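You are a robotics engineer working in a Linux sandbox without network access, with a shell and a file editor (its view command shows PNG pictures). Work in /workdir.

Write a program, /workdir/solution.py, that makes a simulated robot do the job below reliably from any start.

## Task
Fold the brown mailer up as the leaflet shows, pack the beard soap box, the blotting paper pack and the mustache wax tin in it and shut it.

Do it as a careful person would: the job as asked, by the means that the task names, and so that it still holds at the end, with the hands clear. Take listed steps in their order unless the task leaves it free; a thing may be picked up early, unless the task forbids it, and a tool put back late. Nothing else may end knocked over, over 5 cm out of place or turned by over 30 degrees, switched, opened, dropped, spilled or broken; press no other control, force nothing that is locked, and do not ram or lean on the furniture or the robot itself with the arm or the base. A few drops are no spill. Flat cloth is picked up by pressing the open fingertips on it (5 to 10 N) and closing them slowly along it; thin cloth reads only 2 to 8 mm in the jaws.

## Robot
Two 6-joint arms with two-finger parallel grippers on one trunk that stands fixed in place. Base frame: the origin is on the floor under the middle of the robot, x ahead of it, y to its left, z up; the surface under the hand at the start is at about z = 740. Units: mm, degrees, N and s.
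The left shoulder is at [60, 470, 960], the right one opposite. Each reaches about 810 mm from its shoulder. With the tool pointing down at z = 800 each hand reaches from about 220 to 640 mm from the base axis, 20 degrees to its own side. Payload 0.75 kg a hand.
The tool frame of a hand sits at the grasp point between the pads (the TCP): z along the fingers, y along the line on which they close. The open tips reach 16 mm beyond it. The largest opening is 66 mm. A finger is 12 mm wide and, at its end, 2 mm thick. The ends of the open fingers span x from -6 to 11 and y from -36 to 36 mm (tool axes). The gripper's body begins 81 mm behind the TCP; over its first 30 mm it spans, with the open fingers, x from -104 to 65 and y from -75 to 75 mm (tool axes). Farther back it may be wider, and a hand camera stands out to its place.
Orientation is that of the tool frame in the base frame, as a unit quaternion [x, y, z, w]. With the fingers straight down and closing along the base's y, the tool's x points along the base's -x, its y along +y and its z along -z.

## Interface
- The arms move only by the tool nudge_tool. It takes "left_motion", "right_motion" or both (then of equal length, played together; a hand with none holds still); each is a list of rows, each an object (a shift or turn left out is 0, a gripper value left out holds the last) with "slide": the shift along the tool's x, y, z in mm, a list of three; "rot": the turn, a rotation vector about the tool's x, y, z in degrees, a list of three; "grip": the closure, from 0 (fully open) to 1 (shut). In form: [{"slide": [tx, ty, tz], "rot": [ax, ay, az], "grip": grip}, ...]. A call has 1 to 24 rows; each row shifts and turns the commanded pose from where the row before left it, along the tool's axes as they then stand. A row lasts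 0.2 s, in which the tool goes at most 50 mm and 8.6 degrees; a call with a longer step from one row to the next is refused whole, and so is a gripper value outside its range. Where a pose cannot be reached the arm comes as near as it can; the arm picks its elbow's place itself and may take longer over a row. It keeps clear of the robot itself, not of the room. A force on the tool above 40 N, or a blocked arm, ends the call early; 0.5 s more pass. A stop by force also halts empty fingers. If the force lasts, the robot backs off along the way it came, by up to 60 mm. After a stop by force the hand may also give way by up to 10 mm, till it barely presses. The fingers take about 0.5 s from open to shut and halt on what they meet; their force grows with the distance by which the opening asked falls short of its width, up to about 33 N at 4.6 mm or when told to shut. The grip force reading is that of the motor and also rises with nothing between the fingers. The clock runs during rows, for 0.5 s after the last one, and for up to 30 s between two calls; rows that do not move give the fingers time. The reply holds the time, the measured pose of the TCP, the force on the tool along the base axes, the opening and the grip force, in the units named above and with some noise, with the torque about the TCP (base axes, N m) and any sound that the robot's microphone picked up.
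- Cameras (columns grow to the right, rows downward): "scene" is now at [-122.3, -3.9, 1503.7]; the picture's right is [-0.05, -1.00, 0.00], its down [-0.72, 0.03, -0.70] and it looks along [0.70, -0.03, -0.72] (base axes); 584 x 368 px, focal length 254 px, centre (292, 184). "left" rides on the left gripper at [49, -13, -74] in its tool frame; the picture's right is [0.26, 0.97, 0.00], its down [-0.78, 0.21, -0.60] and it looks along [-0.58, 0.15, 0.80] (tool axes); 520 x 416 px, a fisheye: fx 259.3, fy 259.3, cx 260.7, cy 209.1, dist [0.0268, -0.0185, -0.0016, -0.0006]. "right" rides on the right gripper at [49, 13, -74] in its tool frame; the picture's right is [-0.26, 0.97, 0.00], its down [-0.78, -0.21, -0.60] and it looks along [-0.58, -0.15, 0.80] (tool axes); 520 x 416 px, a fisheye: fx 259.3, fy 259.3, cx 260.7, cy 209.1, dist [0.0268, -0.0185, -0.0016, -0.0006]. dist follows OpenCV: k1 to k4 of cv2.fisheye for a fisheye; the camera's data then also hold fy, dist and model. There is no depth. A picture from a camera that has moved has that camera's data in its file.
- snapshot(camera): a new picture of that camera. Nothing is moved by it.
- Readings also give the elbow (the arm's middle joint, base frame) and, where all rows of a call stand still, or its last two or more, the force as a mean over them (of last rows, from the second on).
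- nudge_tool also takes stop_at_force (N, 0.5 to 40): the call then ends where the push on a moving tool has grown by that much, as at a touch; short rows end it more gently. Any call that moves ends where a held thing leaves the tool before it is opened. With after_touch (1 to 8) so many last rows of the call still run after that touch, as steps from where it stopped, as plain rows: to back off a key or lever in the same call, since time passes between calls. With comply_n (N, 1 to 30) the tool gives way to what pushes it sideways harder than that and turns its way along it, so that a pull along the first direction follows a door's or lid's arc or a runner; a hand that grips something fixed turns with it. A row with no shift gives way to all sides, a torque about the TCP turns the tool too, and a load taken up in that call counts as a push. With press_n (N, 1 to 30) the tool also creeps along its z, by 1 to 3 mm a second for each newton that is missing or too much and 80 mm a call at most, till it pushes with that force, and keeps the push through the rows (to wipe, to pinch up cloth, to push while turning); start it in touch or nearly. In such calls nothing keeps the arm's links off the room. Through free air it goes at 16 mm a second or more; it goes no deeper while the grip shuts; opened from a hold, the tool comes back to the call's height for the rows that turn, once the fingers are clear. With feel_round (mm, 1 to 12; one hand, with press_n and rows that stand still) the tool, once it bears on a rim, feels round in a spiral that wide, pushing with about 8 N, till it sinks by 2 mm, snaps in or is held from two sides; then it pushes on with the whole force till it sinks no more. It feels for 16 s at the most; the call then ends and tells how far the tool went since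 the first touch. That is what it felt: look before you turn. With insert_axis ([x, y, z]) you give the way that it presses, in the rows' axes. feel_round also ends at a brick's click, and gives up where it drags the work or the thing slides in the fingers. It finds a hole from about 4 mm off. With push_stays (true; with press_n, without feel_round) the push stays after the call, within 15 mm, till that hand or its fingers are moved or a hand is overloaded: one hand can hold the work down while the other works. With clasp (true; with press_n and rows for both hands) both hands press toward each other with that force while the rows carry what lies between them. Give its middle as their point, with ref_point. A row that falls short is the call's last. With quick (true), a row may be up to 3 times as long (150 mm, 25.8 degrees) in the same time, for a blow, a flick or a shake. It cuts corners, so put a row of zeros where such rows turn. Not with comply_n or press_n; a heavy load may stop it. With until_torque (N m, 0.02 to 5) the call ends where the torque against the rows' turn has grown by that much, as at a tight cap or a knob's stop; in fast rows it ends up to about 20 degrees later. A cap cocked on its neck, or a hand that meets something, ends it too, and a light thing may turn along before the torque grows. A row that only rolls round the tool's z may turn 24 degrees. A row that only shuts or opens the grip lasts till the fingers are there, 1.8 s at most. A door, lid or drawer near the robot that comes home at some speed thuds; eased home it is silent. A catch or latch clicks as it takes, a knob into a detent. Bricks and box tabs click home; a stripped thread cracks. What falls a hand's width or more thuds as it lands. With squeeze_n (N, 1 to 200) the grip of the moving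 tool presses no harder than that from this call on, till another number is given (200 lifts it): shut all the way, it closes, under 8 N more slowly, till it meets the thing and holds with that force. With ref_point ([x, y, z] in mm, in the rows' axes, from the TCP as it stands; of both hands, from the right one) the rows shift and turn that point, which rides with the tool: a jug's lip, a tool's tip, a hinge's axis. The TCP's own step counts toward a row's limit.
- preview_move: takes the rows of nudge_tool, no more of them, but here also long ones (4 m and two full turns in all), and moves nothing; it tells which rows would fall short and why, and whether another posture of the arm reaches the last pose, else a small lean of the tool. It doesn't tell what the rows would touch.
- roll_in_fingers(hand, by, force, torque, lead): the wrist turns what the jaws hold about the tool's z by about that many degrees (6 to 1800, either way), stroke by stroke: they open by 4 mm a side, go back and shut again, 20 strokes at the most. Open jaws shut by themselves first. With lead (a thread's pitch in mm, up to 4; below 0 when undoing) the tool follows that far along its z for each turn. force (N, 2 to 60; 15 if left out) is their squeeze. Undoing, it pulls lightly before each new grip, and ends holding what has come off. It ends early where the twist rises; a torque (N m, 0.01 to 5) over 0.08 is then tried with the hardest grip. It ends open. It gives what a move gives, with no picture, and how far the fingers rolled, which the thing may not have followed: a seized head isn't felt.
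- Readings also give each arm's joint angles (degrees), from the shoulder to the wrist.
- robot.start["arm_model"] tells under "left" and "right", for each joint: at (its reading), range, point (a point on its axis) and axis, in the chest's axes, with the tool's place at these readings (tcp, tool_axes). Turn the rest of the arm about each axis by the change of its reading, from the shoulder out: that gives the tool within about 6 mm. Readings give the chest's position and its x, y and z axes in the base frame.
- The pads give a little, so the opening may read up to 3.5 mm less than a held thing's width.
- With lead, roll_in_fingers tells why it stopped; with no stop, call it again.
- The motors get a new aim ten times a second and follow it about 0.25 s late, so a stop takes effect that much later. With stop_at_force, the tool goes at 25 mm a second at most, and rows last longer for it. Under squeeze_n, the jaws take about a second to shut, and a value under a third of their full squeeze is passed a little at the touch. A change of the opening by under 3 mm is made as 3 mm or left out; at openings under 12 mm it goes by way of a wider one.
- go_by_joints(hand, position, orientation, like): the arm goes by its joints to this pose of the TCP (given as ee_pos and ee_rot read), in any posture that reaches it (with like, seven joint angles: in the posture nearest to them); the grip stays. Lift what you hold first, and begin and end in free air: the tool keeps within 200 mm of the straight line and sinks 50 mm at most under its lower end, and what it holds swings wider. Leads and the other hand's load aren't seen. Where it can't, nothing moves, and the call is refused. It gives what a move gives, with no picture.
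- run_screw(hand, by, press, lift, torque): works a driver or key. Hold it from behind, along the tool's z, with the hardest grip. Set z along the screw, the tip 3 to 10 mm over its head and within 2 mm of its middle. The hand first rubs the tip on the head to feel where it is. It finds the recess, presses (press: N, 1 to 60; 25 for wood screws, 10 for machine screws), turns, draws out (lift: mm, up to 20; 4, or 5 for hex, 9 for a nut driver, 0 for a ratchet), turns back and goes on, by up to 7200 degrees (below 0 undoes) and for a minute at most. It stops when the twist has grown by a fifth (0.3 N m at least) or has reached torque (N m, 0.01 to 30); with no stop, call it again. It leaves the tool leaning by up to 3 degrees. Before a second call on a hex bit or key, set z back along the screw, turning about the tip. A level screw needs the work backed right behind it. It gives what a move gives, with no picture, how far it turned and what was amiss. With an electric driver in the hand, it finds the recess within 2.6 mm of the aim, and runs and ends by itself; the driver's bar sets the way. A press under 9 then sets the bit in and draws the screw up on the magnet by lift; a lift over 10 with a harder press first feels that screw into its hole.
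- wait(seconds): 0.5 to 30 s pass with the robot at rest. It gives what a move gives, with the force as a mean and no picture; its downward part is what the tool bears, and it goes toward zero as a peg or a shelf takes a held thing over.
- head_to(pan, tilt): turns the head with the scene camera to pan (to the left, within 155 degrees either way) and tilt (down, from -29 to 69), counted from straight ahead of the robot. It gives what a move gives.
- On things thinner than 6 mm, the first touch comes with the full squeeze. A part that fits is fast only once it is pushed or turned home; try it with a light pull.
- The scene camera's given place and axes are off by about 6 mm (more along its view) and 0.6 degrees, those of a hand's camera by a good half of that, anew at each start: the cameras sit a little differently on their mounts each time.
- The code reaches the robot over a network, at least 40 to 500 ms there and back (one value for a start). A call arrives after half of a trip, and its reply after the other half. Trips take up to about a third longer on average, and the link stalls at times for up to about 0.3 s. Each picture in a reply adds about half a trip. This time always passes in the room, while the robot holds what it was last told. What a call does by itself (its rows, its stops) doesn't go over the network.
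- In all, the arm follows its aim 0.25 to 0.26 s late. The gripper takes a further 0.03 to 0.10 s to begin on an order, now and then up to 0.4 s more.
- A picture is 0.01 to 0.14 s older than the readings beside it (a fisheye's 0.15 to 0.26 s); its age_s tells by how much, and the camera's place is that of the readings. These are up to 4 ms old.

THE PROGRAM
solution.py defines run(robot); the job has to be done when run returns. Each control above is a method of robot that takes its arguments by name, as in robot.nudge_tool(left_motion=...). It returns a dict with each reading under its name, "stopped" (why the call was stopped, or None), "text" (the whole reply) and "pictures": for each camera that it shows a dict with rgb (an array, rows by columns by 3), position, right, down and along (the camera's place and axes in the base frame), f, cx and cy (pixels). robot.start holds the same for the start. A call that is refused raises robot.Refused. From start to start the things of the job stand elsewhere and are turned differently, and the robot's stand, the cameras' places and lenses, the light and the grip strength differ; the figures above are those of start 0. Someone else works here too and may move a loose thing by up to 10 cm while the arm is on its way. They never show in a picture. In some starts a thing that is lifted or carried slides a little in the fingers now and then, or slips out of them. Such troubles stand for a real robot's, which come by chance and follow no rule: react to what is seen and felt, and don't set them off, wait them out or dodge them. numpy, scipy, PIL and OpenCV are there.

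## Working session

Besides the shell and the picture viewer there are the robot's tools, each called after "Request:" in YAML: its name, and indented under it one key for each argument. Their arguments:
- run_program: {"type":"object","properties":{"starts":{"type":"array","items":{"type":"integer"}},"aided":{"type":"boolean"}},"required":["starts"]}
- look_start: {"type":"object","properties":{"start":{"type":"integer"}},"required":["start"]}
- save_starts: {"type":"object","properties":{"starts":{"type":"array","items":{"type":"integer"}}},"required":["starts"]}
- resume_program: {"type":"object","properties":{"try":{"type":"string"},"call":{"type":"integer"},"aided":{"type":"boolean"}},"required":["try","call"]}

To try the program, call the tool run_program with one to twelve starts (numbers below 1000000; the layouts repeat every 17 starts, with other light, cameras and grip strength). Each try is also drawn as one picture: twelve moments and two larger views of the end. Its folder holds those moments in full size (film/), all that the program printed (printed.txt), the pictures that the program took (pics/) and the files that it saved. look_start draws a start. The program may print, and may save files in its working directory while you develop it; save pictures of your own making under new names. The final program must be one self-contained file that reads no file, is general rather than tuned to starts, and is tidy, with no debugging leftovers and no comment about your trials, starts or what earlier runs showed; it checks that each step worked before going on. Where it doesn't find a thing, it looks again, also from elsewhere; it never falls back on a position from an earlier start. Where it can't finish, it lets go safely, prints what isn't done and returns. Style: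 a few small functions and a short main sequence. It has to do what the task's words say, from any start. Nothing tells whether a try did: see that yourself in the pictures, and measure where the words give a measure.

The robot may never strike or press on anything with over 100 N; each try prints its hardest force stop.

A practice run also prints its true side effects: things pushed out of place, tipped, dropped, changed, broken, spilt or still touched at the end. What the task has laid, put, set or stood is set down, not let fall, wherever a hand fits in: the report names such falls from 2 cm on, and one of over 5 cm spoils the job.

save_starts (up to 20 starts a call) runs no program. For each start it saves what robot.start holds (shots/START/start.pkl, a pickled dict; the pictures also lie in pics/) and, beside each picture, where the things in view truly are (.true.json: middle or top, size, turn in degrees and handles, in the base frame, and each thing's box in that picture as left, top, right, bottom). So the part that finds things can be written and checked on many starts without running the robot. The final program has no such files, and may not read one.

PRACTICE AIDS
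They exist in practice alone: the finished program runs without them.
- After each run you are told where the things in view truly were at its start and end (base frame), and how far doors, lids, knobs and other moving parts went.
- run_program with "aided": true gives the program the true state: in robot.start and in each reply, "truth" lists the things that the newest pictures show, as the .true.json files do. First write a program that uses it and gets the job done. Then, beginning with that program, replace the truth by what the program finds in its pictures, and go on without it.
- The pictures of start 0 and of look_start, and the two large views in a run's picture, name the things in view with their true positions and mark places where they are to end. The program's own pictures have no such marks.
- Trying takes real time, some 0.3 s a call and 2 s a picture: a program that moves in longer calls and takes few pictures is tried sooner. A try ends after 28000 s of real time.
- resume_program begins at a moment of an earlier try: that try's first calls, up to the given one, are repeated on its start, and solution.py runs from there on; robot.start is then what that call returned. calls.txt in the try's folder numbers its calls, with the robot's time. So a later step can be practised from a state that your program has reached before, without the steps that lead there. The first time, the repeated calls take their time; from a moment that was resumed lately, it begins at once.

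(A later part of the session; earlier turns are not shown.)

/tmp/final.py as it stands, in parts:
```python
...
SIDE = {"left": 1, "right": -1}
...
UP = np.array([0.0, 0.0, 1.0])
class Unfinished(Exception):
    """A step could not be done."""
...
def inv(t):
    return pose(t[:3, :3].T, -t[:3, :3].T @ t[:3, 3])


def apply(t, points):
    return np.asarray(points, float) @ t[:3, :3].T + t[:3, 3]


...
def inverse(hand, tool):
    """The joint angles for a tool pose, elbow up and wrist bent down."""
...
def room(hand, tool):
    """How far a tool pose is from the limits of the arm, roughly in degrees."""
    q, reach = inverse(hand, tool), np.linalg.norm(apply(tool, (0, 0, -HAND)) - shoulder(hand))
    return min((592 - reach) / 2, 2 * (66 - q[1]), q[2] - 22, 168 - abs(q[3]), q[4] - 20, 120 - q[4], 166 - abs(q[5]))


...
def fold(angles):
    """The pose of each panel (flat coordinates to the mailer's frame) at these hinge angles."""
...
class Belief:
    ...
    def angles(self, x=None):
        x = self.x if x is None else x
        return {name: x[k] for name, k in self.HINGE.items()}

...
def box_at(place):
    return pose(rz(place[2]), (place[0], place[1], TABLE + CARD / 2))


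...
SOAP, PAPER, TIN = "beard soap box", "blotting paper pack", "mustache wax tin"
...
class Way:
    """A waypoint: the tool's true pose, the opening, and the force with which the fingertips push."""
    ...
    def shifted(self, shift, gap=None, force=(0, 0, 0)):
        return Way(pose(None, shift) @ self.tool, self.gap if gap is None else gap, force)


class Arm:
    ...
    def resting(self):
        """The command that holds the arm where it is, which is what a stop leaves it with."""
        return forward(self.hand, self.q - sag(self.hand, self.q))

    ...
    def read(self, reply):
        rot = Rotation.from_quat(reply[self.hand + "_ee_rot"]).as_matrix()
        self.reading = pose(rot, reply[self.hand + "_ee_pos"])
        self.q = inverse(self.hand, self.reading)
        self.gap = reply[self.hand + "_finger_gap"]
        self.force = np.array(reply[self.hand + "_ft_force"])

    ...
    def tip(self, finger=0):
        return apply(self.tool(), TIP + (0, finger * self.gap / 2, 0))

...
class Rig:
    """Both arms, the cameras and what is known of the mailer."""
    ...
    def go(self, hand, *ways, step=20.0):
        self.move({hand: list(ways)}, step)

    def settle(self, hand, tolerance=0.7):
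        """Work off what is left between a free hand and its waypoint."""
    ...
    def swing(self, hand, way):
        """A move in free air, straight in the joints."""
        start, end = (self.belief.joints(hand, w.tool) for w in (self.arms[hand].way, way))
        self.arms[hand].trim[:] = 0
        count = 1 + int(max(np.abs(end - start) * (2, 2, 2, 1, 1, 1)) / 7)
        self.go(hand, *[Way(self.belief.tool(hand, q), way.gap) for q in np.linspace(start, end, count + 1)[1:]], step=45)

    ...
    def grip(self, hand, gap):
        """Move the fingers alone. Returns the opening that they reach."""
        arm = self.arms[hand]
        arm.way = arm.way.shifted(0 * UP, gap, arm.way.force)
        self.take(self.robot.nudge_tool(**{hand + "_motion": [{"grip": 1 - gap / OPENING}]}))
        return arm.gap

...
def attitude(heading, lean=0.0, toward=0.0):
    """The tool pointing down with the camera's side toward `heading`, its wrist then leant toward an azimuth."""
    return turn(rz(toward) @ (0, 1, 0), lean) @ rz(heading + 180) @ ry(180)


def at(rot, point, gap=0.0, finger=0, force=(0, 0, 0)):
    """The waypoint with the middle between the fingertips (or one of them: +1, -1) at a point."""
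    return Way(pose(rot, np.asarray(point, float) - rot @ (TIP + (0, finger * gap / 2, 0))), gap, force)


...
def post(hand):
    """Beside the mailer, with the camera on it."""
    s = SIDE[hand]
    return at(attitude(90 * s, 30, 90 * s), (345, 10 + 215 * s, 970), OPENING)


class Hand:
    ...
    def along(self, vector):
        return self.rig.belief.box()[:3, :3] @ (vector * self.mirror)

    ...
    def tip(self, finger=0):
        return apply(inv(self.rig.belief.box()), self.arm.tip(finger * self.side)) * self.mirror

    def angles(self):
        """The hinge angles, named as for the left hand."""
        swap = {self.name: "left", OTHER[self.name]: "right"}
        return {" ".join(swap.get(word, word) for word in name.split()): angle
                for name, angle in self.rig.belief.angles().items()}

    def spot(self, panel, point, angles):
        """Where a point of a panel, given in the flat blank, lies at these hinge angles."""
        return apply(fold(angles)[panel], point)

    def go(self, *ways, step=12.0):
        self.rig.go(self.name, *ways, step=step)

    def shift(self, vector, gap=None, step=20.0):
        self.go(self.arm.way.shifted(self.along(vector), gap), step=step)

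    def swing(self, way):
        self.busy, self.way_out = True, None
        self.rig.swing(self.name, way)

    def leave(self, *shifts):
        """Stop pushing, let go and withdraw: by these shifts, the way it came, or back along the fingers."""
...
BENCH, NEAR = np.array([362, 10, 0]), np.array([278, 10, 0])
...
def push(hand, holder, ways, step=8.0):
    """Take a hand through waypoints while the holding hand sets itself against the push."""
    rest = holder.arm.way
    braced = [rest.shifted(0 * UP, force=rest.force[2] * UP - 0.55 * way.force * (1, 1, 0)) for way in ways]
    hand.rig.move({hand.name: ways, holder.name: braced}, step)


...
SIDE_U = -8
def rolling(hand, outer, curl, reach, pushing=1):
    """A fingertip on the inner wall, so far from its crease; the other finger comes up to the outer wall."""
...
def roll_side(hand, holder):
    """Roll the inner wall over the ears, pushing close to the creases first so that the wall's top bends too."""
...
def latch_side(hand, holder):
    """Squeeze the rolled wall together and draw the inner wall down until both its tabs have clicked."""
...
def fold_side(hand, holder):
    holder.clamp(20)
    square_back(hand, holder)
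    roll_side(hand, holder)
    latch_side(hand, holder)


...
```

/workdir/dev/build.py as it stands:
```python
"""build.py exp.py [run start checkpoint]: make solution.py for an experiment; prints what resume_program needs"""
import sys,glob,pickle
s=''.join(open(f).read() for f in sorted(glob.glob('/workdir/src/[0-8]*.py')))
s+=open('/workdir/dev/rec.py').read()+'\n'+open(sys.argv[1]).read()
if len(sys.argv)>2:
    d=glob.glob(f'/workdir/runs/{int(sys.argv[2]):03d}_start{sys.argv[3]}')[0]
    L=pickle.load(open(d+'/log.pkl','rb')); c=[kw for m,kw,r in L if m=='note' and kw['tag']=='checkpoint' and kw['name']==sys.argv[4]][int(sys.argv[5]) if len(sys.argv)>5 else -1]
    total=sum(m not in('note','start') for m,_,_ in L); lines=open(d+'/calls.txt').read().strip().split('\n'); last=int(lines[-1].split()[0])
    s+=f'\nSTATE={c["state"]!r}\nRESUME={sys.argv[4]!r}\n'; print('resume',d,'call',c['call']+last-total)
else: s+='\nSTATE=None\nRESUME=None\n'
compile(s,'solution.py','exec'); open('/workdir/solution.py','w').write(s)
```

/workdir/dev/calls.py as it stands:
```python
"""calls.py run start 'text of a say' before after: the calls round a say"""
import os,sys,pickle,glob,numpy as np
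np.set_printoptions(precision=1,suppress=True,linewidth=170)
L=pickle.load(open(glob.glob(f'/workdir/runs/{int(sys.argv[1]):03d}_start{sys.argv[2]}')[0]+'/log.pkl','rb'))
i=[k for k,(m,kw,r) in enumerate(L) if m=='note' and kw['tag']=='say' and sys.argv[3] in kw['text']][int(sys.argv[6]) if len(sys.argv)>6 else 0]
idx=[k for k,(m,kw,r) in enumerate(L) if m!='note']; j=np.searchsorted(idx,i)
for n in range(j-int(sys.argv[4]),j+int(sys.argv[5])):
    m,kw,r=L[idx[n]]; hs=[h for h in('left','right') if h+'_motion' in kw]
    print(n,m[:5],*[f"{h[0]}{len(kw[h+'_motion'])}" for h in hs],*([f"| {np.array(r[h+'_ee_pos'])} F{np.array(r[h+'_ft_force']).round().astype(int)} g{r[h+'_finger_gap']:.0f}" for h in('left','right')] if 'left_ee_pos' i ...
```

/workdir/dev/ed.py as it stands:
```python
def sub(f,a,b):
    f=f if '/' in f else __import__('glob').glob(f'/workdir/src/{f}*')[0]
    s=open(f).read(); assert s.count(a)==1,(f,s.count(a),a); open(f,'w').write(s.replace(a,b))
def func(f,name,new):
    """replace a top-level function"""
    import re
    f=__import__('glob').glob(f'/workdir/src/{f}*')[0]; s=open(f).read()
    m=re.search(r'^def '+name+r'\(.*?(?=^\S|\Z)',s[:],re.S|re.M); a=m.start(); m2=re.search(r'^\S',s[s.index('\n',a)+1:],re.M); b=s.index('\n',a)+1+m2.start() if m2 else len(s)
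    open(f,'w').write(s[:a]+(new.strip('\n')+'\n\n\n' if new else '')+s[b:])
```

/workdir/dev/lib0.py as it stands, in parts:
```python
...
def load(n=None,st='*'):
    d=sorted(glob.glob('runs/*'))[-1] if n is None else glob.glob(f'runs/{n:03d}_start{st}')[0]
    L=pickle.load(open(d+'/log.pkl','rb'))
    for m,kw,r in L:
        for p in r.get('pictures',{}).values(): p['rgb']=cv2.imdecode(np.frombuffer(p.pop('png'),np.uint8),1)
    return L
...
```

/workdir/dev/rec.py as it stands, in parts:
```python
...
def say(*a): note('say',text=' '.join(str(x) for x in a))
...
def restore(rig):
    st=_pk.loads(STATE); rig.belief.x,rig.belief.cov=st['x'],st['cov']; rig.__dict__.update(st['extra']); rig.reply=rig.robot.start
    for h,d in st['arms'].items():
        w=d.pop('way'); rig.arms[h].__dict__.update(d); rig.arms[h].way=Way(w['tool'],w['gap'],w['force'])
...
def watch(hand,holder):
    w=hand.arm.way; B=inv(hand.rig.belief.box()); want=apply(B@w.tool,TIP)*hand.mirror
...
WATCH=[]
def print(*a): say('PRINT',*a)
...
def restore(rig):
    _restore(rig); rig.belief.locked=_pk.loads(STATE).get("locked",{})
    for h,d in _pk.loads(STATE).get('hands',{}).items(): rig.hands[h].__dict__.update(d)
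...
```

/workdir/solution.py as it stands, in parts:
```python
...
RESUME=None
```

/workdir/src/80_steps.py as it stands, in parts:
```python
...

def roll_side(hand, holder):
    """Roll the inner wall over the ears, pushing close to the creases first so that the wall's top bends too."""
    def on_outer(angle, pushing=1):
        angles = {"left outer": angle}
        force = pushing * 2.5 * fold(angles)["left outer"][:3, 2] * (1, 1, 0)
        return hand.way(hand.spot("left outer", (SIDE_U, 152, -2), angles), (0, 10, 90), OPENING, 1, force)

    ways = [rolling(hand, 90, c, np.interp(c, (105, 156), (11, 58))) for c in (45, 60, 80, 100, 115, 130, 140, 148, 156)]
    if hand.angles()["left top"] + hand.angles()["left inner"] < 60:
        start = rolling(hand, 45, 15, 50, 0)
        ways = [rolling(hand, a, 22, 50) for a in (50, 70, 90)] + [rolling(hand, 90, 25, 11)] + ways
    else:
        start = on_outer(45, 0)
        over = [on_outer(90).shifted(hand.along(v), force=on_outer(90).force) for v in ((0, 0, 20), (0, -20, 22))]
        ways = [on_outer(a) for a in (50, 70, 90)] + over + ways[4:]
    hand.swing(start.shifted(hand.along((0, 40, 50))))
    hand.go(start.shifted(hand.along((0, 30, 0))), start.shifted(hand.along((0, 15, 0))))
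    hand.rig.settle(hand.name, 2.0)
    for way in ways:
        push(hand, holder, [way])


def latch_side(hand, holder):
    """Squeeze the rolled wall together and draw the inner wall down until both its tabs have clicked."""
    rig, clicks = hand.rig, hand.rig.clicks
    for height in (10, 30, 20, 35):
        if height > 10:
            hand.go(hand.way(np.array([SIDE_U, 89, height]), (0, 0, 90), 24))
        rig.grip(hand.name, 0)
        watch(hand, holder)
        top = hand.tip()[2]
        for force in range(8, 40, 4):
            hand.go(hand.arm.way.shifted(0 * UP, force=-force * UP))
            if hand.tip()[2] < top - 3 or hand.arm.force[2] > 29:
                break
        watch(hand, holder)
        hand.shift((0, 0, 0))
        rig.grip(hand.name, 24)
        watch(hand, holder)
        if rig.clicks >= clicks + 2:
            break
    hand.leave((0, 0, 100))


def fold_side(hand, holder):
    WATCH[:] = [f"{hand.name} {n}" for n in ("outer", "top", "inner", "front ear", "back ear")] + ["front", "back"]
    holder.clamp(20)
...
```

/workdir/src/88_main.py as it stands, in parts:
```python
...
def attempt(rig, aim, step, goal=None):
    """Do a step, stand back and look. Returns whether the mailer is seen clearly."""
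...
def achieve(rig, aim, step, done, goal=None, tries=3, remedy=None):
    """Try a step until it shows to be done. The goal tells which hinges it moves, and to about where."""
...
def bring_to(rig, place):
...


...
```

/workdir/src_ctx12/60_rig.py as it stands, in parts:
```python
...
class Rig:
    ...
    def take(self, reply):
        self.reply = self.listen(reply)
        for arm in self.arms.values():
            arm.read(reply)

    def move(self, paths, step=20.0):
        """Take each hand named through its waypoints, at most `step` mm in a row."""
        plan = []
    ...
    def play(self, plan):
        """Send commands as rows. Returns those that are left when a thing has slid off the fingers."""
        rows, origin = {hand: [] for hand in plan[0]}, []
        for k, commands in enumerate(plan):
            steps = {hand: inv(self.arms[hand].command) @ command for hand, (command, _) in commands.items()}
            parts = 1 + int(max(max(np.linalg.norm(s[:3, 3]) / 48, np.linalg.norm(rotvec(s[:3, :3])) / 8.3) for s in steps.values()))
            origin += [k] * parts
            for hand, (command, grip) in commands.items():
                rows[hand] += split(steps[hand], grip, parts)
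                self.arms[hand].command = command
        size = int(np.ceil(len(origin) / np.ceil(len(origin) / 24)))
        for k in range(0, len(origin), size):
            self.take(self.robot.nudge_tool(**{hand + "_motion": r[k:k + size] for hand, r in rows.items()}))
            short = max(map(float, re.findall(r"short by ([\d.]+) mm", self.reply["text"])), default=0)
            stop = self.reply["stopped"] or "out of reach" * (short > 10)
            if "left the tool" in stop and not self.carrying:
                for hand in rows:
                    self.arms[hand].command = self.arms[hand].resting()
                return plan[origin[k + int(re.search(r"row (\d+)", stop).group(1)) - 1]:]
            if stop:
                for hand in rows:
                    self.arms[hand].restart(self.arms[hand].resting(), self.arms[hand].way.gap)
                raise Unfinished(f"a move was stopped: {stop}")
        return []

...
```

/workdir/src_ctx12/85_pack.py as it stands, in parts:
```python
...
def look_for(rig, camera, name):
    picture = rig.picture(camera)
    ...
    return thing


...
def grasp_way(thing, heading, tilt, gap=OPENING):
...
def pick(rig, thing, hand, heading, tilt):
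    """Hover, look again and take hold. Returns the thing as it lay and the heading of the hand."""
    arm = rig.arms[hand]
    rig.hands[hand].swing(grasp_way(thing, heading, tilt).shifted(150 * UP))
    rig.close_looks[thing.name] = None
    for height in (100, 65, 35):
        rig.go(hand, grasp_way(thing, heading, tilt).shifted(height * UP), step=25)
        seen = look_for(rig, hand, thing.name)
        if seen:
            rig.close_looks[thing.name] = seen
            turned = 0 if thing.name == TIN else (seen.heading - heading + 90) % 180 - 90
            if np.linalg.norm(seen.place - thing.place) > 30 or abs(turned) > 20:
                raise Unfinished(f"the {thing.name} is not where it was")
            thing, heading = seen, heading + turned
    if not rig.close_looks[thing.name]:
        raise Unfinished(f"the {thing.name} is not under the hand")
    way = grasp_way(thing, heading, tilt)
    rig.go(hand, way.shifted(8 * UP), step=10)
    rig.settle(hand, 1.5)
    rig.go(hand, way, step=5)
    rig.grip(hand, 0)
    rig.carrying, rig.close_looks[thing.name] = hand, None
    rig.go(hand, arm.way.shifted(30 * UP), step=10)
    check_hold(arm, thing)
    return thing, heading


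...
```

```bash
cd /workdir; W=x python3 dev/calls.py 61 72 'PRINT clear the bench' 9 2 | cut -c1-200; W=x python3 dev/calls.py 61 70 'PRINT clear the bench' 7 1 | cut -c1-200; python3 - <<'E'
import pickle,numpy as np
for st in (72,70):
    L=pickle.load(open(f'runs/061_start{st}/log.pkl','rb'))
    i=[k for k,(m,kw,r) in enumerate(L) if m=='note' and kw['tag']=='say' and 'PRINT clear' in kw['text']][0]
    for m,kw,r in L[i-22:i+3]:
        if m=='note':
            if kw['tag']=='say': print('  say',kw['text'][:100])
        else: print(m,kw.get('camera',''),r.get('left_ee_pos'),r.get('right_ee_pos'),[(t['name'][:5],t['centre'],t['yaw']) for t in r.get('truth') or [] if 'mailer' not in t['name'] and 'leaf' not in t['name']])
E
```

```text
nudge_tool  [471.6, 310.7, 910.8] [342.8, -209.2, 974.6] [('beard', [472.0, 318.0, 750.0], 56.0), ('blott', [363.0, 453.0, 749.0], 28.0), ('musta', [289.0, -332.0, 749.0], 94.0)]
nudge_tool  [471.1, 311.9, 860.3] [342.7, -209.2, 974.3] [('beard', [472.0, 318.0, 750.0], 56.0), ('blott', [363.0, 453.0, 749.0], 28.0), ('musta', [289.0, -332.0, 749.0], 94.0)]
snapshot left None None [('beard', [472.0, 318.0, 750.0], 56.0), ('blott', [363.0, 453.0, 749.0], 28.0), ('musta', [289.0, -332.0, 749.0], 94.0)]
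nudge_tool  [468.8, 310.6, 825.3] [342.6, -209.2, 974.1] [('beard', [494.0, 295.0, 750.0], 59.0), ('blott', [363.0, 453.0, 749.0], 28.0), ('musta', [289.0, -332.0, 749.0], 94.0)]
snapshot left None None [('beard', [500.0, 289.0, 750.0], 61.0), ('blott', [363.0, 453.0, 749.0], 28.0), ('musta', [289.0, -332.0, 749.0], 94.0)]
nudge_tool  [479.1, 300.5, 795.3] [342.6, -209.3, 973.8] [('beard', [518.0, 271.0, 750.0], 64.0), ('blott', [363.0, 453.0, 749.0], 28.0), ('musta', [289.0, -332.0, 749.0], 94.0)]
snapshot left None None [('beard', [518.0, 271.0, 750.0], 64.0), ('blott', [363.0, 453.0, 749.0], 28.0), ('musta', [289.0, -332.0, 749.0], 94.0)]
  say see left beard None
nudge_tool  [481.0, 300.0, 776.5] [342.5, -209.3, 973.6] [('beard', [520.0, 271.0, 750.0], 64.0), ('blott', [363.0, 453.0, 749.0], 28.0), ('musta', [289.0, -332.0, 749.0], 94.0)]
nudge_tool  [486.1, 297.8, 776.0] [342.5, -209.3, 973.5] [('beard', [525.0, 269.0, 750.0], 64.0), ('blott', [363.0, 453.0, 749.0], 28.0), ('musta', [289.0, -332.0, 749.0], 94.0)]
nudge_tool  [486.3, 297.9, 775.9] [342.4, -209.3, 973.4] [('beard', [525.0, 269.0, 750.0], 64.0), ('blott', [363.0, 453.0, 749.0], 28.0), ('musta', [289.0, -332.0, 749.0], 94.0)]
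nudge_tool  [486.6, 297.6, 775.7] [342.3, -209.3, 973.3] [('beard', [526.0, 268.0, 750.0], 64.0), ('blott', [363.0, 453.0, 749.0], 28.0), ('musta', [289.0, -332.0, 749.0], 94.0)]
nudge_tool  [488.2, 297.0, 775.7] [342.0, -209.3, 973.2] [('beard', [528.0, 268.0, 750.0], 64.0), ('blott', [363.0, 453.0, 749.0], 28.0), ('musta', [289.0, -332.0, 749.0], 94.0)]
  say PRINT clear the bench: a move was stopped: stopped in row 2 (left hand): the force on the tool passe
nudge_tool  [488.2, 297.0, 775.9] [342.0, -209.3, 973.3] [('beard', [528.0, 268.0, 750.0], 64.0), ('blott', [363.0, 453.0, 749.0], 28.0), ('musta', [289.0, -332.0, 749.0], 94.0)]
nudge_tool  [351.6, 226.0, 995.8] [506.4, -228.5, 858.9] [('beard', [506.0, 433.0, 750.0], -14.0), ('blott', [430.0, 361.0, 749.0], 154.0), ('musta', [507.0, -234.0, 749.0], -134.0)]
snapshot right None None [('beard', [506.0, 433.0, 750.0], -14.0), ('blott', [430.0, 361.0, 749.0], 154.0), ('musta', [507.0, -234.0, 749.0], -134.0)]
nudge_tool  [351.6, 226.0, 995.7] [501.4, -226.6, 822.5] [('beard', [506.0, 433.0, 750.0], -14.0), ('blott', [430.0, 361.0, 749.0], 154.0), ('musta', [512.0, -237.0, 750.0], -135.0)]
snapshot right None None [('beard', [506.0, 433.0, 750.0], -14.0), ('blott', [430.0, 361.0, 749.0], 154.0), ('musta', [556.0, -269.0, 749.0], -140.0)]
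nudge_tool  [351.6, 226.0, 995.7] [513.8, -235.5, 793.8] [('beard', [506.0, 433.0, 750.0], -14.0), ('blott', [430.0, 361.0, 749.0], 154.0), ('musta', [582.0, -288.0, 749.0], -140.0)]
snapshot right None None [('beard', [506.0, 433.0, 750.0], -14.0), ('blott', [430.0, 361.0, 749.0], 154.0), ('musta', [582.0, -288.0, 749.0], -140.0)]
  say see right musta None
nudge_tool  [351.6, 225.9, 995.6] [512.1, -237.2, 765.1] [('beard', [506.0, 433.0, 750.0], -14.0), ('blott', [430.0, 361.0, 749.0], 154.0), ('musta', [582.0, -288.0, 749.0], -140.0)]
nudge_tool  [351.6, 225.9, 995.6] [514.1, -233.0, 767.6] [('beard', [506.0, 433.0, 750.0], -14.0), ('blott', [430.0, 361.0, 749.0], 154.0), ('musta', [582.0, -288.0, 749.0], -140.0)]
nudge_tool  [351.6, 225.9, 995.6] [511.7, -233.7, 766.8] [('beard', [506.0, 433.0, 750.0], -14.0), ('blott', [430.0, 361.0, 749.0], 154.0), ('musta', [582.0, -288.0, 749.0], -140.0)]
nudge_tool  [351.6, 225.9, 995.5] [510.8, -233.9, 759.6] [('beard', [506.0, 433.0, 750.0], -14.0), ('blott', [430.0, 361.0, 749.0], 154.0), ('musta', [582.0, -288.0, 749.0], -140.0)]
nudge_tool  [351.6, 225.9, 995.5] [510.1, -234.3, 758.0] [('beard', [506.0, 433.0, 750.0], -14.0), ('blott', [430.0, 361.0, 749.0], 154.0), ('musta', [582.0, -288.0, 749.0], -140.0)]
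nudge_tool  [351.5, 225.9, 995.5] [511.4, -232.1, 789.8] [('beard', [506.0, 433.0, 750.0], -14.0), ('blott', [430.0, 361.0, 749.0], 154.0), ('musta', [582.0, -288.0, 749.0], -140.0)]
  say PRINT clear the bench: the mustache wax tin is not in the fingers
nudge_tool  [351.5, 225.9, 995.5] [511.6, -232.0, 790.2] [('beard', [506.0, 433.0, 750.0], -14.0), ('blott', [430.0, 361.0, 749.0], 154.0), ('musta', [582.0, -288.0, 749.0], -140.0)]Traceback (most recent call last):
  File "/workdir/dev/calls.py", line 9, in <module>
    print(n,m[:5],*[f"{h[0]}{len(kw[h+'_motion'])}" for h in hs],*([f"| {np.array(r[h+'_ee_pos'])} F{np.array(r[h+'_ft_force']).round().astype(int)} g{r[h+'_finger_gap']:.0f}" for h in('left','right')] if 'left_ee_pos' in r else []),(r.get('stopped') or '')[:30],r.get('heard',''),*[f"box {t['centre']} {t['yaw']+90} t{t['tilt']}" for t in r.get('truth') or [] if t['name']=='brown mailer'],*[f"{t['name'][13:]} {t['now']}" for t in r.get('truth') or [] if t['name'][13:] in os.environ.get('W','').split(',')])
                                                                                                                                                                                                                                                                                                                                                                                                                             ~^^^^^^^
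KeyError: 'now'
Traceback (most recent call last):
  File "/workdir/dev/calls.py", line 9, in <module>
    print(n,m[:5],*[f"{h[0]}{len(kw[h+'_motion'])}" for h in hs],*([f"| {np.array(r[h+'_ee_pos'])} F{np.array(r[h+'_ft_force']).round().astype(int)} g{r[h+'_finger_gap']:.0f}" for h in('left','right')] if 'left_ee_pos' in r else []),(r.get('stopped') or '')[:30],r.get('heard',''),*[f"box {t['centre']} {t['yaw']+90} t{t['tilt']}" for t in r.get('truth') or [] if t['name']=='brown mailer'],*[f"{t['name'][13:]} {t['now']}" for t in r.get('truth') or [] if t['name'][13:] in os.environ.get('W','').split(',')])
                                                                                                                                                                                                                                                                                                                                                                                                                             ~^^^^^^^
KeyError: 'now'
```

```bash
cd /workdir; python3 - <<'E'
exec(open('/workdir/dev/ed.py').read())
func('80','roll_side','''def roll_side(hand, holder):
    """Roll the inner wall over the ears, pushing close to the creases first so that the wall's top bends too."""
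    def cradling(outer, curl):
        point = hand.spot("left inner", (SIDE_U, 213, -3), {"left outer": 90, "left top": 80, "left inner": curl - 80})
        way, box, wall = hand.way(point, (0, 0, 90), 95 - point[1], 1), hand.rig.belief.box(), hand.name + " outer"
        return Way(box @ fold({wall: outer - 90})[wall] @ inv(box) @ way.tool, way.gap)

    now = hand.angles()
    outer, curl = now["left outer"], now["left top"] + now["left inner"]
    ways = [rolling(hand, 90, c, np.interp(c, (105, 156), (11, 58))) for c in (45, 60, 80, 100, 115, 130, 140, 148, 156)]
    if curl < 70:
        start, away = rolling(hand, 45, 15, 50, 0).shifted(hand.along((0, 15, 0))), (0, 15, 0)
        ways = [rolling(hand, a, 22, 50) for a in (50, 70, 90)] + [rolling(hand, 90, 25, 11)] + ways
    else:
        curl = np.clip(curl, 112, 130)
        start, away = cradling(outer - 8, curl - 5), (0, 25, 25)
        ways = [cradling(a, curl) for a in np.linspace(outer, 92, 4)] + [cradling(92, c) for c in (135, 150)] + ways[-1:]
    hand.swing(start.shifted(hand.along((0, 25, 50))))
    hand.go(start.shifted(hand.along(away)), start)
    hand.rig.settle(hand.name, 2.0)
    for way in ways:
        push(hand, holder, [way])
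''')
func('80','latch_side','''def latch_side(hand, holder):
    """Squeeze the rolled wall together and draw the inner wall down until both its tabs have clicked."""
    rig, clicks = hand.rig, hand.rig.clicks
    for height in (10, 30, 20, 35):
        if height > 10:
            push(hand, holder, [hand.way(np.array([SIDE_U, 89, height]), (0, 0, 90), 24)], 12)
        rig.grip(hand.name, 0)
        watch(hand, holder)
        for _ in range(4):
            if hand.arm.gap > 12:
                push(hand, holder, [hand.arm.way.shifted(3 * UP)] * 3)
        top = hand.tip()[2]
        for force in range(8, 40, 4):
            hand.go(hand.arm.way.shifted(0 * UP, force=-force * UP))
            if hand.tip()[2] < top - 3 or hand.arm.force[2] > 29:
                break
        watch(hand, holder)
        hand.shift((0, 0, hand.tip()[2] - top))
        rig.grip(hand.name, 24)
        watch(hand, holder)
        if rig.clicks >= clicks + 2:
            break
    hand.leave((0, 0, 100))
''')
sub('60','''        for arm in self.arms.values():
            arm.read(reply)
''','''        for arm in self.arms.values():
            arm.read(reply)
            if reply["stopped"]:
                arm.command = arm.resting()
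''')
sub('60','''                for hand in rows:
                    self.arms[hand].command = self.arms[hand].resting()
                return plan''','''                return plan''')
sub('85','''            rig.close_looks[thing.name] = seen
            turned = 0 if thing.name == TIN else (seen.heading - heading + 90) % 180 - 90
            if np.linalg.norm(seen.place - thing.place) > 30 or abs(turned) > 20:
''','''            slack = 9 if rig.close_looks[thing.name] else 30
            rig.close_looks[thing.name] = seen
            turned = 0 if thing.name == TIN else (seen.heading - heading + 90) % 180 - 90
            if np.linalg.norm(seen.place - thing.place) > slack or abs(turned) > 20:
''')
sub('85','''    rig.settle(hand, 1.5)
    rig.go(hand, way, step=5)
''','''    if arm.force[2] > 10:
        raise Unfinished(f"the {thing.name} is under a finger")
    rig.settle(hand, 1.5)
    rig.go(hand, way, step=5)
''')
E
grep -n "BENCH" src/*.py | cut -c1-170
python3 - <<'E'
import pickle,numpy as np,glob,re
# how well do successive hand looks agree, and the force on coming down
E
grep -n "def report" -A5 dev/rec.py | head; python3 - <<'E'
import pickle,numpy as np,glob
F=[]
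for d in sorted(glob.glob('/workdir/runs/05[67]_start*')+glob.glob('/workdir/runs/061_start*')):
    try: L=[x for x in pickle.load(open(d+'/log.pkl','rb')) if x[0]!='note']
    except Exception: continue
    for i in range(4,len(L)-1):
        if all(L[i-k][0]=='snapshot' and L[i-k][1]['camera']==L[i][1].get('camera')!='scene' for k in (0,2,4)) and L[i+1][0]=='nudge_tool':
            h=L[i][1]['camera']; r=L[i+1][2]
            if r[h+'_ee_pos'][2]<790: F.append(r[h+'_ft_force'][2])
print(len(F),np.sort(F)[-8:],np.sort(F)[:3])
E
```

```text
src/65_hand.py:100:        if not belief.near(BENCH, 12, 4):
src/65_hand.py:102:            belief.x[belief.PLACE] = BENCH
src/80_steps.py:4:BENCH, NEAR = np.array([362, 10, 0]), np.array([278, 10, 0])
src/88_main.py:56:    bring_to(rig, BENCH + (np.clip(rig.belief.place()[0] + 12 - BENCH[0], 5, 25), 0, 0))
src/88_main.py:63:    bring_to(rig, BENCH)
src/88_main.py:66:    if not rig.belief.near(BENCH, 15, 6):
src/88_main.py:67:        bring_to(rig, BENCH)
69:def report(rig,camera,name,thing):
70-    t=true_things(rig).get(name)
71-    if thing is None: say('see',camera,name[:5],None)
72-    elif t and VERBOSE: say('see',camera,name[:5],'err',thing.place[:2]-t['centre'][:2],round((thing.heading-t['yaw']+90)%180-90)*(name!=TIN),'miss',round(thing.miss,1),'!'*(thing.size!=SIZE[name]))
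73-def things(rig):
74-    b=[t for t in rig.robot.last.get('truth') or [] if t['name']=='brown mailer']; B=inv(pose(rz(b[0]['yaw']+90),b[0]['centre']) if b else rig.belief.box())
64 [ 1.9  1.9  1.9  2.1  2.2  2.3  2.3 16.7] [-0.4  0.   0.3]
```

```bash
cd /workdir; python3 - <<'E'
exec(open('/workdir/dev/ed.py').read())
s=open('src/85_pack.py').read()
a=s.index('    rig.close_looks[thing.name] = None\n    for height'); b=s.index('    way = grasp_way(thing, heading, tilt)\n    rig.go(hand, way.shifted(8')
s=s[:a]+'''    rig.close_looks[thing.name], sure = None, False
    for height in (100, 65, 35):
        rig.go(hand, grasp_way(thing, heading, tilt).shifted(height * UP), step=25)
        seen = look_for(rig, hand, thing.name)
        if seen:
            rig.close_looks[thing.name], shift = seen, np.linalg.norm(seen.place - thing.place)
            turned = 0 if thing.name == TIN else (seen.heading - heading + 90) % 180 - 90
            if shift > 30 or abs(turned) > 20:
                raise Unfinished(f"the {thing.name} is not where it was")
            thing, heading, sure = seen, heading + turned, shift < 9 or height == 35
    if not sure:
        raise Unfinished(f"the {thing.name} is not seen lying under the hand")
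'''+s[b:]
open('src/85_pack.py','w').write(s)
sub('88','''    bring_to(rig, BENCH)
    achieve(rig, "raise the front''','''    bring_to(rig, BENCH + (8, 0, 0))
    achieve(rig, "raise the front''')
E
cat > dev/e27.py <<'E'
def main(robot):
    rig=Rig(robot); restore(rig); left,right=rig.hands.values()
    WATCH[:] = [f"left {n}" for n in ("outer", "top", "inner", "front ear", "back ear")] + ["front", "back"]
    goal={"front": 90, "back": 87, "left outer": 90, "left top": 85, "left inner": 92}
    if RESUME=='rolled left':
        attempt(rig,'latch',lambda: latch_side(left,right),goal)
    else:
        attempt(rig,'roll',lambda: fold_side(left,right),goal)
    say(rig.clicks)
E
python3 dev/build.py dev/e27.py 61 62 'rolled left' 0;  python3 dev/build.py dev/e27.py 61 62 'roll the left wall' 0; python3 dev/build.py dev/e27.py 61 62 'rolled left' 0
```

```text
resume /workdir/runs/061_start62 call 580
resume /workdir/runs/061_start62 call 632
resume /workdir/runs/061_start62 call 580
```

Request:
resume_program:
  try: "061_start62"
  call: 580
  aided: true

```text
start 62: the program ran to its end; ended at 1012 s after 26 calls; force stops 0; side effects: none; picture: runs/062_start62/film.png
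truly, at the start (base frame, mm): brown mailer middle [357.0, 73.0, 741.0], turned -57.0 degrees; beard soap box middle [381.0, 342.0, 750.0], turned -110.0 degrees; brown mailer inside top [360.0, 75.0, 743.0], turned -57.0 degrees; blotting paper pack middle [634.0, 308.0, 749.0], turned 26.0 degrees; mustache wax tin middle [282.0, -375.0, 749.0], turned -97.0 degrees; brown mailer right front ear middle [348.0, -71.0, 741.0], turned to -0.0 degrees (shut 90.0, open 0.0); brown mailer right outer wall middle [425.0, -31.0, 741.0], turned to -0.0 degrees (shut 90.0, open 0.0); brown mailer right wall top middle [445.0, -61.0, 741.0], turned to 0.0 degrees (shut 90.0, open 0.0); brown mailer right inner wall middle [464.0, -89.0, 741.0], turned to 0.0 degrees (shut 90.0, open 0.0); brown mailer front wall middle [283.0, 25.0, 741.0], turned to 0.0 degrees (shut 90.0, open 0.0); brown mailer right back ear middle [492.0, 25.0, 741.0], turned to 0.0 degrees (shut 90.0, open 0.0); brown mailer back wall middle [430.0, 121.0, 741.0], turned to -0.0 degrees (shut 90.0, open 0.0); brown mailer left back ear middle [366.0, 217.0, 741.0], turned to 0.0 degrees (shut 90.0, open 0.0); brown mailer left wall top middle [269.0, 206.0, 741.0], turned to 0.0 degrees (shut 90.0, open 0.0); brown mailer left front ear middle [221.0, 121.0, 741.0], turned to -0.0 degrees (shut 90.0, open 0.0); brown mailer left inner wall middle [250.0, 235.0, 741.0], turned to 0.0 degrees (shut 90.0, open 0.0)
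truly, at the end (base frame, mm): brown mailer middle [373.0, 5.0, 741.0], turned -92.0 degrees; beard soap box middle [381.0, 342.0, 750.0], turned -110.0 degrees; brown mailer inside top [377.0, 4.0, 743.0], turned -92.0 degrees; blotting paper pack middle [539.0, 366.0, 749.0], turned 38.0 degrees; mustache wax tin middle [282.0, -375.0, 749.0], turned -97.0 degrees; brown mailer right lid wing middle [430.0, -102.0, 860.0], turned to -0.0 degrees (shut 90.0, open 0.0); brown mailer left lid wing middle [437.0, 108.0, 860.0], turned to 0.2 degrees (shut 90.0, open 0.0); brown mailer left wall top middle [376.0, 95.0, 805.0], turned to 80.5 degrees (shut 90.0, open 0.0); brown mailer tuck flap middle [436.0, 3.0, 942.0], turned to -0.5 degrees (shut 90.0, open 0.0); brown mailer right inner wall middle [368.0, -189.0, 743.0], turned to -0.1 degrees (shut 90.0, open 0.0); brown mailer right front ear middle [339.0, -85.0, 772.0], turned to 88.7 degrees (shut 90.0, open 0.0); brown mailer right wall top middle [369.0, -155.0, 742.0], turned to 0.8 degrees (shut 90.0, open 0.0); brown mailer left outer wall middle [376.0, 98.0, 773.0], turned to 89.6 degrees (shut 90.0, open 0.0); brown mailer right back ear middle [403.0, -85.0, 772.0], turned to 92.4 degrees (shut 90.0, open 0.0); brown mailer left inner wall middle [376.0, 91.0, 775.0], turned to 98.8 degrees (shut 90.0, open 0.0); brown mailer left back ear middle [409.0, 94.0, 772.0], turned to 89.5 degrees (shut 90.0, open 0.0)
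truly, parts that move: brown mailer right front ear turns from 90 (shut) to 0 (open) degrees: -0 at the start, -66.3 to 152.1 on the way, 88.7 at the end; brown mailer right outer wall turns from 90 (shut) to 0 (open) degrees: -0 at the start, -0.1 to 2.3 on the way, 0.5 at the end; brown mailer right wall top turns from 90 (shut) to 0 (open) degrees: 0 at the start, 0 to 1.2 on the way, 0.8 at the end; brown mailer right inner wall turns from 90 (shut) to 0 (open) degrees: 0 at the start, -0.1 to 0 on the way, -0.1 at the end; brown mailer front wall turns from 90 (shut) to 0 (open) degrees: 0 at the start, 0 to 157.4 on the way, 89.7 at the end; brown mailer right back ear turns from 90 (shut) to 0 (open) degrees: 0 at the start, -63.5 to 158.4 on the way, 92.4 at the end; brown mailer back wall turns from 90 (shut) to 0 (open) degrees: -0 at the start, -0 to 157.9 on the way, 88 at the end; brown mailer left back ear turns from 90 (shut) to 0 (open) degrees: 0 at the start, -63.5 to 153.9 on the way, 89.5 at the end
```

```bash
cd /workdir; dev/ss 62 62 | cut -c1-150; python3 dev/build.py dev/e27.py 61 62 'roll the left wall' 0
```

```text
/workdir/runs/062_start62
[-1] 89 91 73 90 89 90 88 | want [-8 86 10] off [-2.9 -4.4  1.3] gap 24 F [-2  5  2] [-1 -1 18]
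[-1] 90 70 110 90 90 90 87 | want [-8 86 13] off [2.  1.2 1.3] gap 8 F [ 0  1 -5] [ 1  1 20]
[-1] SOUND heard: click, click
[-1] 90 80 100 90 90 90 88 | want [-8 86 13] off [ 1.5  1.4 -0.4] gap 8 F [ 4 -4 20] [ 0  0 18]
[-1] 90 80 99 90 90 90 88 | want [-8 86 11] off [ 1.7 -0.6 -2.5] gap 24 F [-1  2  0] [ 0  0 19]
[2] shares 0.91 0.75 0.86 err [ 2.1 -0.8 -0.1] left inner 99(86)
[2] T latch
[2] 2
resume /workdir/runs/061_start62 call 632
```

Request:
resume_program:
  try: "061_start62"
  call: 632
  aided: true

```text
start 62: the program ran to its end; ended at 1175 s after 74 calls; force stops 1, the hardest at 43 N; side effects: none; picture: runs/063_start62/film.png
truly, at the start (base frame, mm): brown mailer middle [357.0, 73.0, 741.0], turned -57.0 degrees; beard soap box middle [381.0, 342.0, 750.0], turned -110.0 degrees; brown mailer inside top [360.0, 75.0, 743.0], turned -57.0 degrees; blotting paper pack middle [634.0, 308.0, 749.0], turned 26.0 degrees; mustache wax tin middle [282.0, -375.0, 749.0], turned -97.0 degrees; brown mailer right front ear middle [348.0, -71.0, 741.0], turned to -0.0 degrees (shut 90.0, open 0.0); brown mailer right outer wall middle [425.0, -31.0, 741.0], turned to -0.0 degrees (shut 90.0, open 0.0); brown mailer right wall top middle [445.0, -61.0, 741.0], turned to 0.0 degrees (shut 90.0, open 0.0); brown mailer right inner wall middle [464.0, -89.0, 741.0], turned to 0.0 degrees (shut 90.0, open 0.0); brown mailer front wall middle [283.0, 25.0, 741.0], turned to 0.0 degrees (shut 90.0, open 0.0); brown mailer right back ear middle [492.0, 25.0, 741.0], turned to 0.0 degrees (shut 90.0, open 0.0); brown mailer back wall middle [430.0, 121.0, 741.0], turned to -0.0 degrees (shut 90.0, open 0.0); brown mailer left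 back ear middle [366.0, 217.0, 741.0], turned to 0.0 degrees (shut 90.0, open 0.0); brown mailer left wall top middle [269.0, 206.0, 741.0], turned to 0.0 degrees (shut 90.0, open 0.0); brown mailer left front ear middle [221.0, 121.0, 741.0], turned to -0.0 degrees (shut 90.0, open 0.0); brown mailer left inner wall middle [250.0, 235.0, 741.0], turned to 0.0 degrees (shut 90.0, open 0.0)
truly, at the end (base frame, mm): brown mailer middle [365.0, 1.0, 741.0], turned -91.0 degrees; beard soap box middle [381.0, 342.0, 750.0], turned -110.0 degrees; brown mailer inside top [369.0, 1.0, 743.0], turned -91.0 degrees; blotting paper pack middle [539.0, 366.0, 749.0], turned 38.0 degrees; mustache wax tin middle [282.0, -375.0, 749.0], turned -97.0 degrees; brown mailer right lid wing middle [418.0, -105.0, 860.0], turned to -0.0 degrees (shut 90.0, open 0.0); brown mailer left lid wing middle [421.0, 105.0, 860.0], turned to 0.3 degrees (shut 90.0, open 0.0); brown mailer left wall top middle [367.0, 132.0, 794.0], turned to 56.6 degrees (shut 90.0, open 0.0); brown mailer left inner wall middle [367.0, 101.0, 807.0], turned to 54.3 degrees (shut 90.0, open 0.0); brown mailer tuck flap middle [419.0, 0.0, 942.0], turned to -0.5 degrees (shut 90.0, open 0.0); brown mailer right inner wall middle [363.0, -193.0, 742.0], turned to -0.1 degrees (shut 90.0, open 0.0); brown mailer right front ear middle [333.0, -89.0, 772.0], turned to 88.6 degrees (shut 90.0, open 0.0); brown mailer right wall top middle [363.0, -159.0, 742.0], turned to 0.6 degrees (shut 90.0, open 0.0); brown mailer left outer wall middle [367.0, 114.0, 766.0], turned to 51.9 degrees (shut 90.0, open 0.0); brown mailer right back ear middle [395.0, -89.0, 771.0], turned to 92.2 degrees (shut 90.0, open 0.0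); brown mailer lid middle [420.0, 0.0, 859.0], turned to 0.1 degrees (shut 90.0, open 0.0)
truly, parts that move: brown mailer right front ear turns from 90 (shut) to 0 (open) degrees: -0 at the start, -0 to 88.7 on the way, 88.6 at the end; brown mailer right outer wall turns from 90 (shut) to 0 (open) degrees: -0 at the start, -0 to 1.9 on the way, 0.2 at the end; brown mailer right wall top turns from 90 (shut) to 0 (open) degrees: 0 at the start, 0 to 0.7 on the way, 0.6 at the end; brown mailer right inner wall turns from 90 (shut) to 0 (open) degrees: 0 at the start, -0.1 to 0 on the way, -0.1 at the end; brown mailer front wall turns from 90 (shut) to 0 (open) degrees: 0 at the start, 0 to 91.3 on the way, 89.9 at the end; brown mailer right back ear turns from 90 (shut) to 0 (open) degrees: 0 at the start, 0 to 92.4 on the way, 92.2 at the end; brown mailer back wall turns from 90 (shut) to 0 (open) degrees: -0 at the start, -0 to 92.2 on the way, 90.9 at the end; brown mailer left back ear turns from 90 (shut) to 0 (open) degrees: 0 at the start, 0 to 134.7 on the way, 88.4 at the end
```

```bash
cd /workdir; dev/ss 63 62 | cut -c1-150
```

```text
/workdir/runs/063_start62
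[1] shares 0.82 0.79 err [ 2.  -0.1 -0. ] left top 54(84) left inner 63(32)
[1] - 54 63 89 88 88 86 | want [115 122 111] off [ 1.9 -0.1  0.6] gap 0 F [-2  1  1] [ 2  4 21]
[1] - 54 63 89 88 88 86 | want [ 97 122 119] off [ 0.4 -0.4  0.5] gap 0 F [ 2 -1 -2] [ 3  5 20]
[1] - 54 63 89 88 88 86 | want [ 82 122 123] off [0.3 0.2 0.5] gap 0 F [ 2 -1 -2] [ 2  4 20]
[1] 51 54 63 - 88 88 87 | want [ 72 122 125] off [ 0.6 -0.   0.6] gap 0 F [-2  1  1] [ 2  4 20]
[1] T squared left
[1] 51 54 63 89 88 88 87 | want [ -8 103  51] off [ 0.8 -1.2  2.6] gap 56 F [ 0  0 -2] [ 2  4 21]
[1] 55 54 63 89 88 88 87 | want [-8 90 52] off [ 0.   6.  -0.1] gap 56 F [-1  1 -1] [ 2  4 20]
[1] 55 54 63 89 88 88 87 | want [-8 78 50] off [ 0.5 18.1  2.5] gap 56 F [-1  1  0] [ 2  3 21]
[1] 55 54 63 89 88 88 87 | want [-8 66 44] off [ 1.1 29.8  7.7] gap 56 F [-2  1  0] [ 2  4 21]
[1] 69 48 69 89 128 88 90 | want [-8 71 30] off [ 2.5 16.1 18.4] gap 48 F [-4  6 18] [ 2  7 20]
[1] 74 27 90 89 135 88 92 | want [-8 76 22] off [ 3.5  6.3 25.9] gap 45 F [-11  13  29] [ 2  3 21]
[1] 72 44 72 89 134 88 92 | want [-8 86 10] off [ 4.5 -4.9 34.2] gap 52 F [-2  1 18] [ 3  3 19]
[1] T rolled left
[1] 73 35 82 89 133 88 92 | want [-8 86 10] off [ 4.5 -5.8 34.6] gap 50 F [-4  2 18] [ 3  2 21]
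[1] 72 34 83 89 130 88 92 | want [-8 86 13] off [ 4.6 -4.5 32.1] gap 49 F [ 1 -6 16] [ 2  2 21]
[1] 71 35 83 89 128 88 92 | want [-8 86 16] off [ 4.6 -3.9 29.5] gap 48 F [ 1 -5 14] [ 2  2 22]
[1] 71 35 83 89 127 88 92 | want [-8 86 19] off [ 4.6 -0.4 29.2] gap 43 F [ 1 -5 10] [ 2  3 21]
[1] 71 34 84 89 127 88 92 | want [-8 86 22] off [ 4.4  2.9 28.3] gap 39 F [ 0 -4 10] [ 2  2 21]
[1] 72 31 87 89 127 88 92 | want [-8 86 22] off [ 4.7  2.4 28.1] gap 38 F [-10  11  30] [ 3  1 19]
[1] 72 31 87 89 126 88 92 | want [-8 86 22] off [ 4.5  2.7 28.5] gap 38 F [-1 -2 12] [ 2  2 22]
[1] 71 35 83 89 122 88 92 | want [-8 89 30] off [ 4.5  5.2 23.7] gap 31 F [ 1 -6 14] [ 1  2 21]
[1] 71 35 84 89 118 88 92 | want [-8 89 30] off [ 4.5  5.5 23.9] gap 30 F [ 2 -5 13] [ 2  3 21]
[1] 70 35 84 89 111 88 92 | want [-8 89 33] off [ 4.5  7.9 22.4] gap 27 F [ 1 -5  9] [ 1  3 21]
[1] 70 35 83 89 105 88 92 | want [-8 89 36] off [ 4.7 10.8 21.3] gap 23 F [-1 -3 10] [ 2  3 21]
[1] 69 38 80 89 99 88 91 | want [-8 89 39] off [ 4.8 14.1 20.1] gap 19 F [ 0 -3  9] [ 1  2 21]
[1] 68 38 80 87 88 88 91 | want [-8 89 42] off [ 4.9 15.2 17.2] gap 19 F [ 1 -5  6] [ 1  2 21]
[1] 68 44 74 88 88 88 91 | want [-8 89 42] off [ 5.3 15.6 16.7] gap 19 F [-10  12  32] [ 2  4 21]
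[1] 68 67 48 101 90 89 91 | want [-8 89 42] off [ 5.9 13.5 14.5] gap 26 F [-6  5 19] [ 3  2 22]
[1] PRINT roll: a move was stopped: stopped in row 2 (left hand): the force on the tool passed its limit at 43 N (the readings are from after the stop
[4] shares 0.87 0.7 0.83 err [ 2.   0.1 -0.2] left top 57(87) left inner 54(20)
[4] T roll
[4] 0
```

```bash
cd /workdir; python3 - <<'E'
exec(open('/workdir/dev/ed.py').read())
func('80','roll_side','''def roll_side(hand, holder):
    """Roll the inner wall over the ears, pushing close to the creases first so that the wall's top bends too."""
    start = rolling(hand, 45, 15, 50, 0)
    ways = [rolling(hand, a, 22, 50) for a in (50, 70, 90)] + [rolling(hand, 90, 25, 11)]
    ways += [rolling(hand, 90, c, np.interp(c, (105, 156), (11, 58))) for c in (45, 60, 80, 100, 115, 130, 140, 148, 156)]
    hand.swing(start.shifted(hand.along((0, 40, 50))))
    hand.go(start.shifted(hand.along((0, 30, 0))), start.shifted(hand.along((0, 15, 0))))
    hand.rig.settle(hand.name, 2.0)
    for way in ways:
        push(hand, holder, [way])


def roll_again(hand, holder, outer, curl):
    """Bring in a wall that has sprung back curled, with one finger flat on its outside and one on the inner wall."""
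    def way(outer, curl):
        point = hand.spot("left inner", (-16, 213, -3), {"left outer": 90, "left top": 80, "left inner": curl - 80})
        cradle, box, wall = hand.way(point, stance, 95 - point[1], -1), hand.rig.belief.box(), hand.name + " outer"
        return Way(box @ fold({wall: outer - 90})[wall] @ inv(box) @ cradle.tool, cradle.gap)

    stance, curl = (180, 18, 180), np.clip(curl, 112, 130)
    start = way(outer - 8, curl - 5)
    hand.swing(start.shifted(hand.along((0, 40, 60))))
    hand.go(start.shifted(hand.along((0, 25, 25))), start)
    hand.rig.settle(hand.name, 2.0)
    ways = [way(a, curl) for a in np.linspace(outer, 92, 4)] + [way(92, 135), way(92, 152)]
    for step in ways + [hand.way(np.array([-16, 87, 16]), stance, 46)]:
        push(hand, holder, [step])
''')
sub('80','''    rig, clicks = hand.rig, hand.rig.clicks
    for height in (10, 30, 20, 35):
        if height > 10:
            push(hand, holder, [hand.way(np.array([SIDE_U, 89, height]), (0, 0, 90), 24)], 12)
''','''    rig, clicks, first = hand.rig, hand.rig.clicks, hand.arm.way
    for higher in (0, 20, 10, 25):
        if higher:
            push(hand, holder, [first.shifted(hand.along((0, 3, higher)), 24)], 12)
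''')
sub('80','''    roll_side(hand, holder)
    mark''','''    outer, top, inner = (hand.angles()["left " + part] for part in ("outer", "top", "inner"))
    if top + inner < 70:
        roll_side(hand, holder)
    else:
        roll_again(hand, holder, outer, top + inner)
    mark''')
E
cat > /tmp/r.py <<'E'
import glob
exec(''.join(open(f).read() for f in sorted(glob.glob('/workdir/src/[0-7]*.py'))))
for hand,s in SIDE.items():
  box=box_at((362,10,0)); print(inverse(hand,post(hand).tool).round())
  for outer in (35,45,55,65,75,85,92):
    w=at(attitude(180*s,18,180*s),apply(box,(-16,69*s,45)))
    t=box@fold({hand+' outer':outer-90})[hand+' outer']@inv(box)@w.tool
    print(hand,outer,round(room(hand,t)),inverse(hand,t).round())
E
python3 /tmp/r.py; python3 dev/build.py dev/e27.py 61 62 'roll the left wall' 0
```

```text
[ 26.  -4. 115.  31.  59. -78.]
left 35 23 [ 38.  29. 135. 142.  43. -90.]
left 45 6 [ 43.  24. 131. 140.  26. -86.]
left 55 -10 [ 48.  22. 126. 126.  10. -70.]
left 65 -12 [ 52.  23. 118.   2.   8.  54.]
left 75 3 [ 56.  26. 110. -17.  23.  73.]
left 85 18 [ 59.  30. 100. -21.  38.  75.]
left 92 28 [ 61.  34.  93. -23.  48.  75.]
[ 29.  -3. 113.  31.  58. -75.]
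right 35 21 [ 41.  30. 132. 145.  41. -90.]
right 45 4 [ 46.  26. 128. 142.  24. -86.]
right 55 -12 [ 50.  24. 122. 123.   8. -65.]
right 65 -10 [ 54.  25. 115.  -4.  10.  61.]
right 75 5 [ 57.  28. 106. -17.  25.  74.]
right 85 20 [ 60.  33.  96. -21.  40.  76.]
right 92 30 [ 62.  37.  88. -22.  50.  75.]
resume /workdir/runs/061_start62 call 632
```

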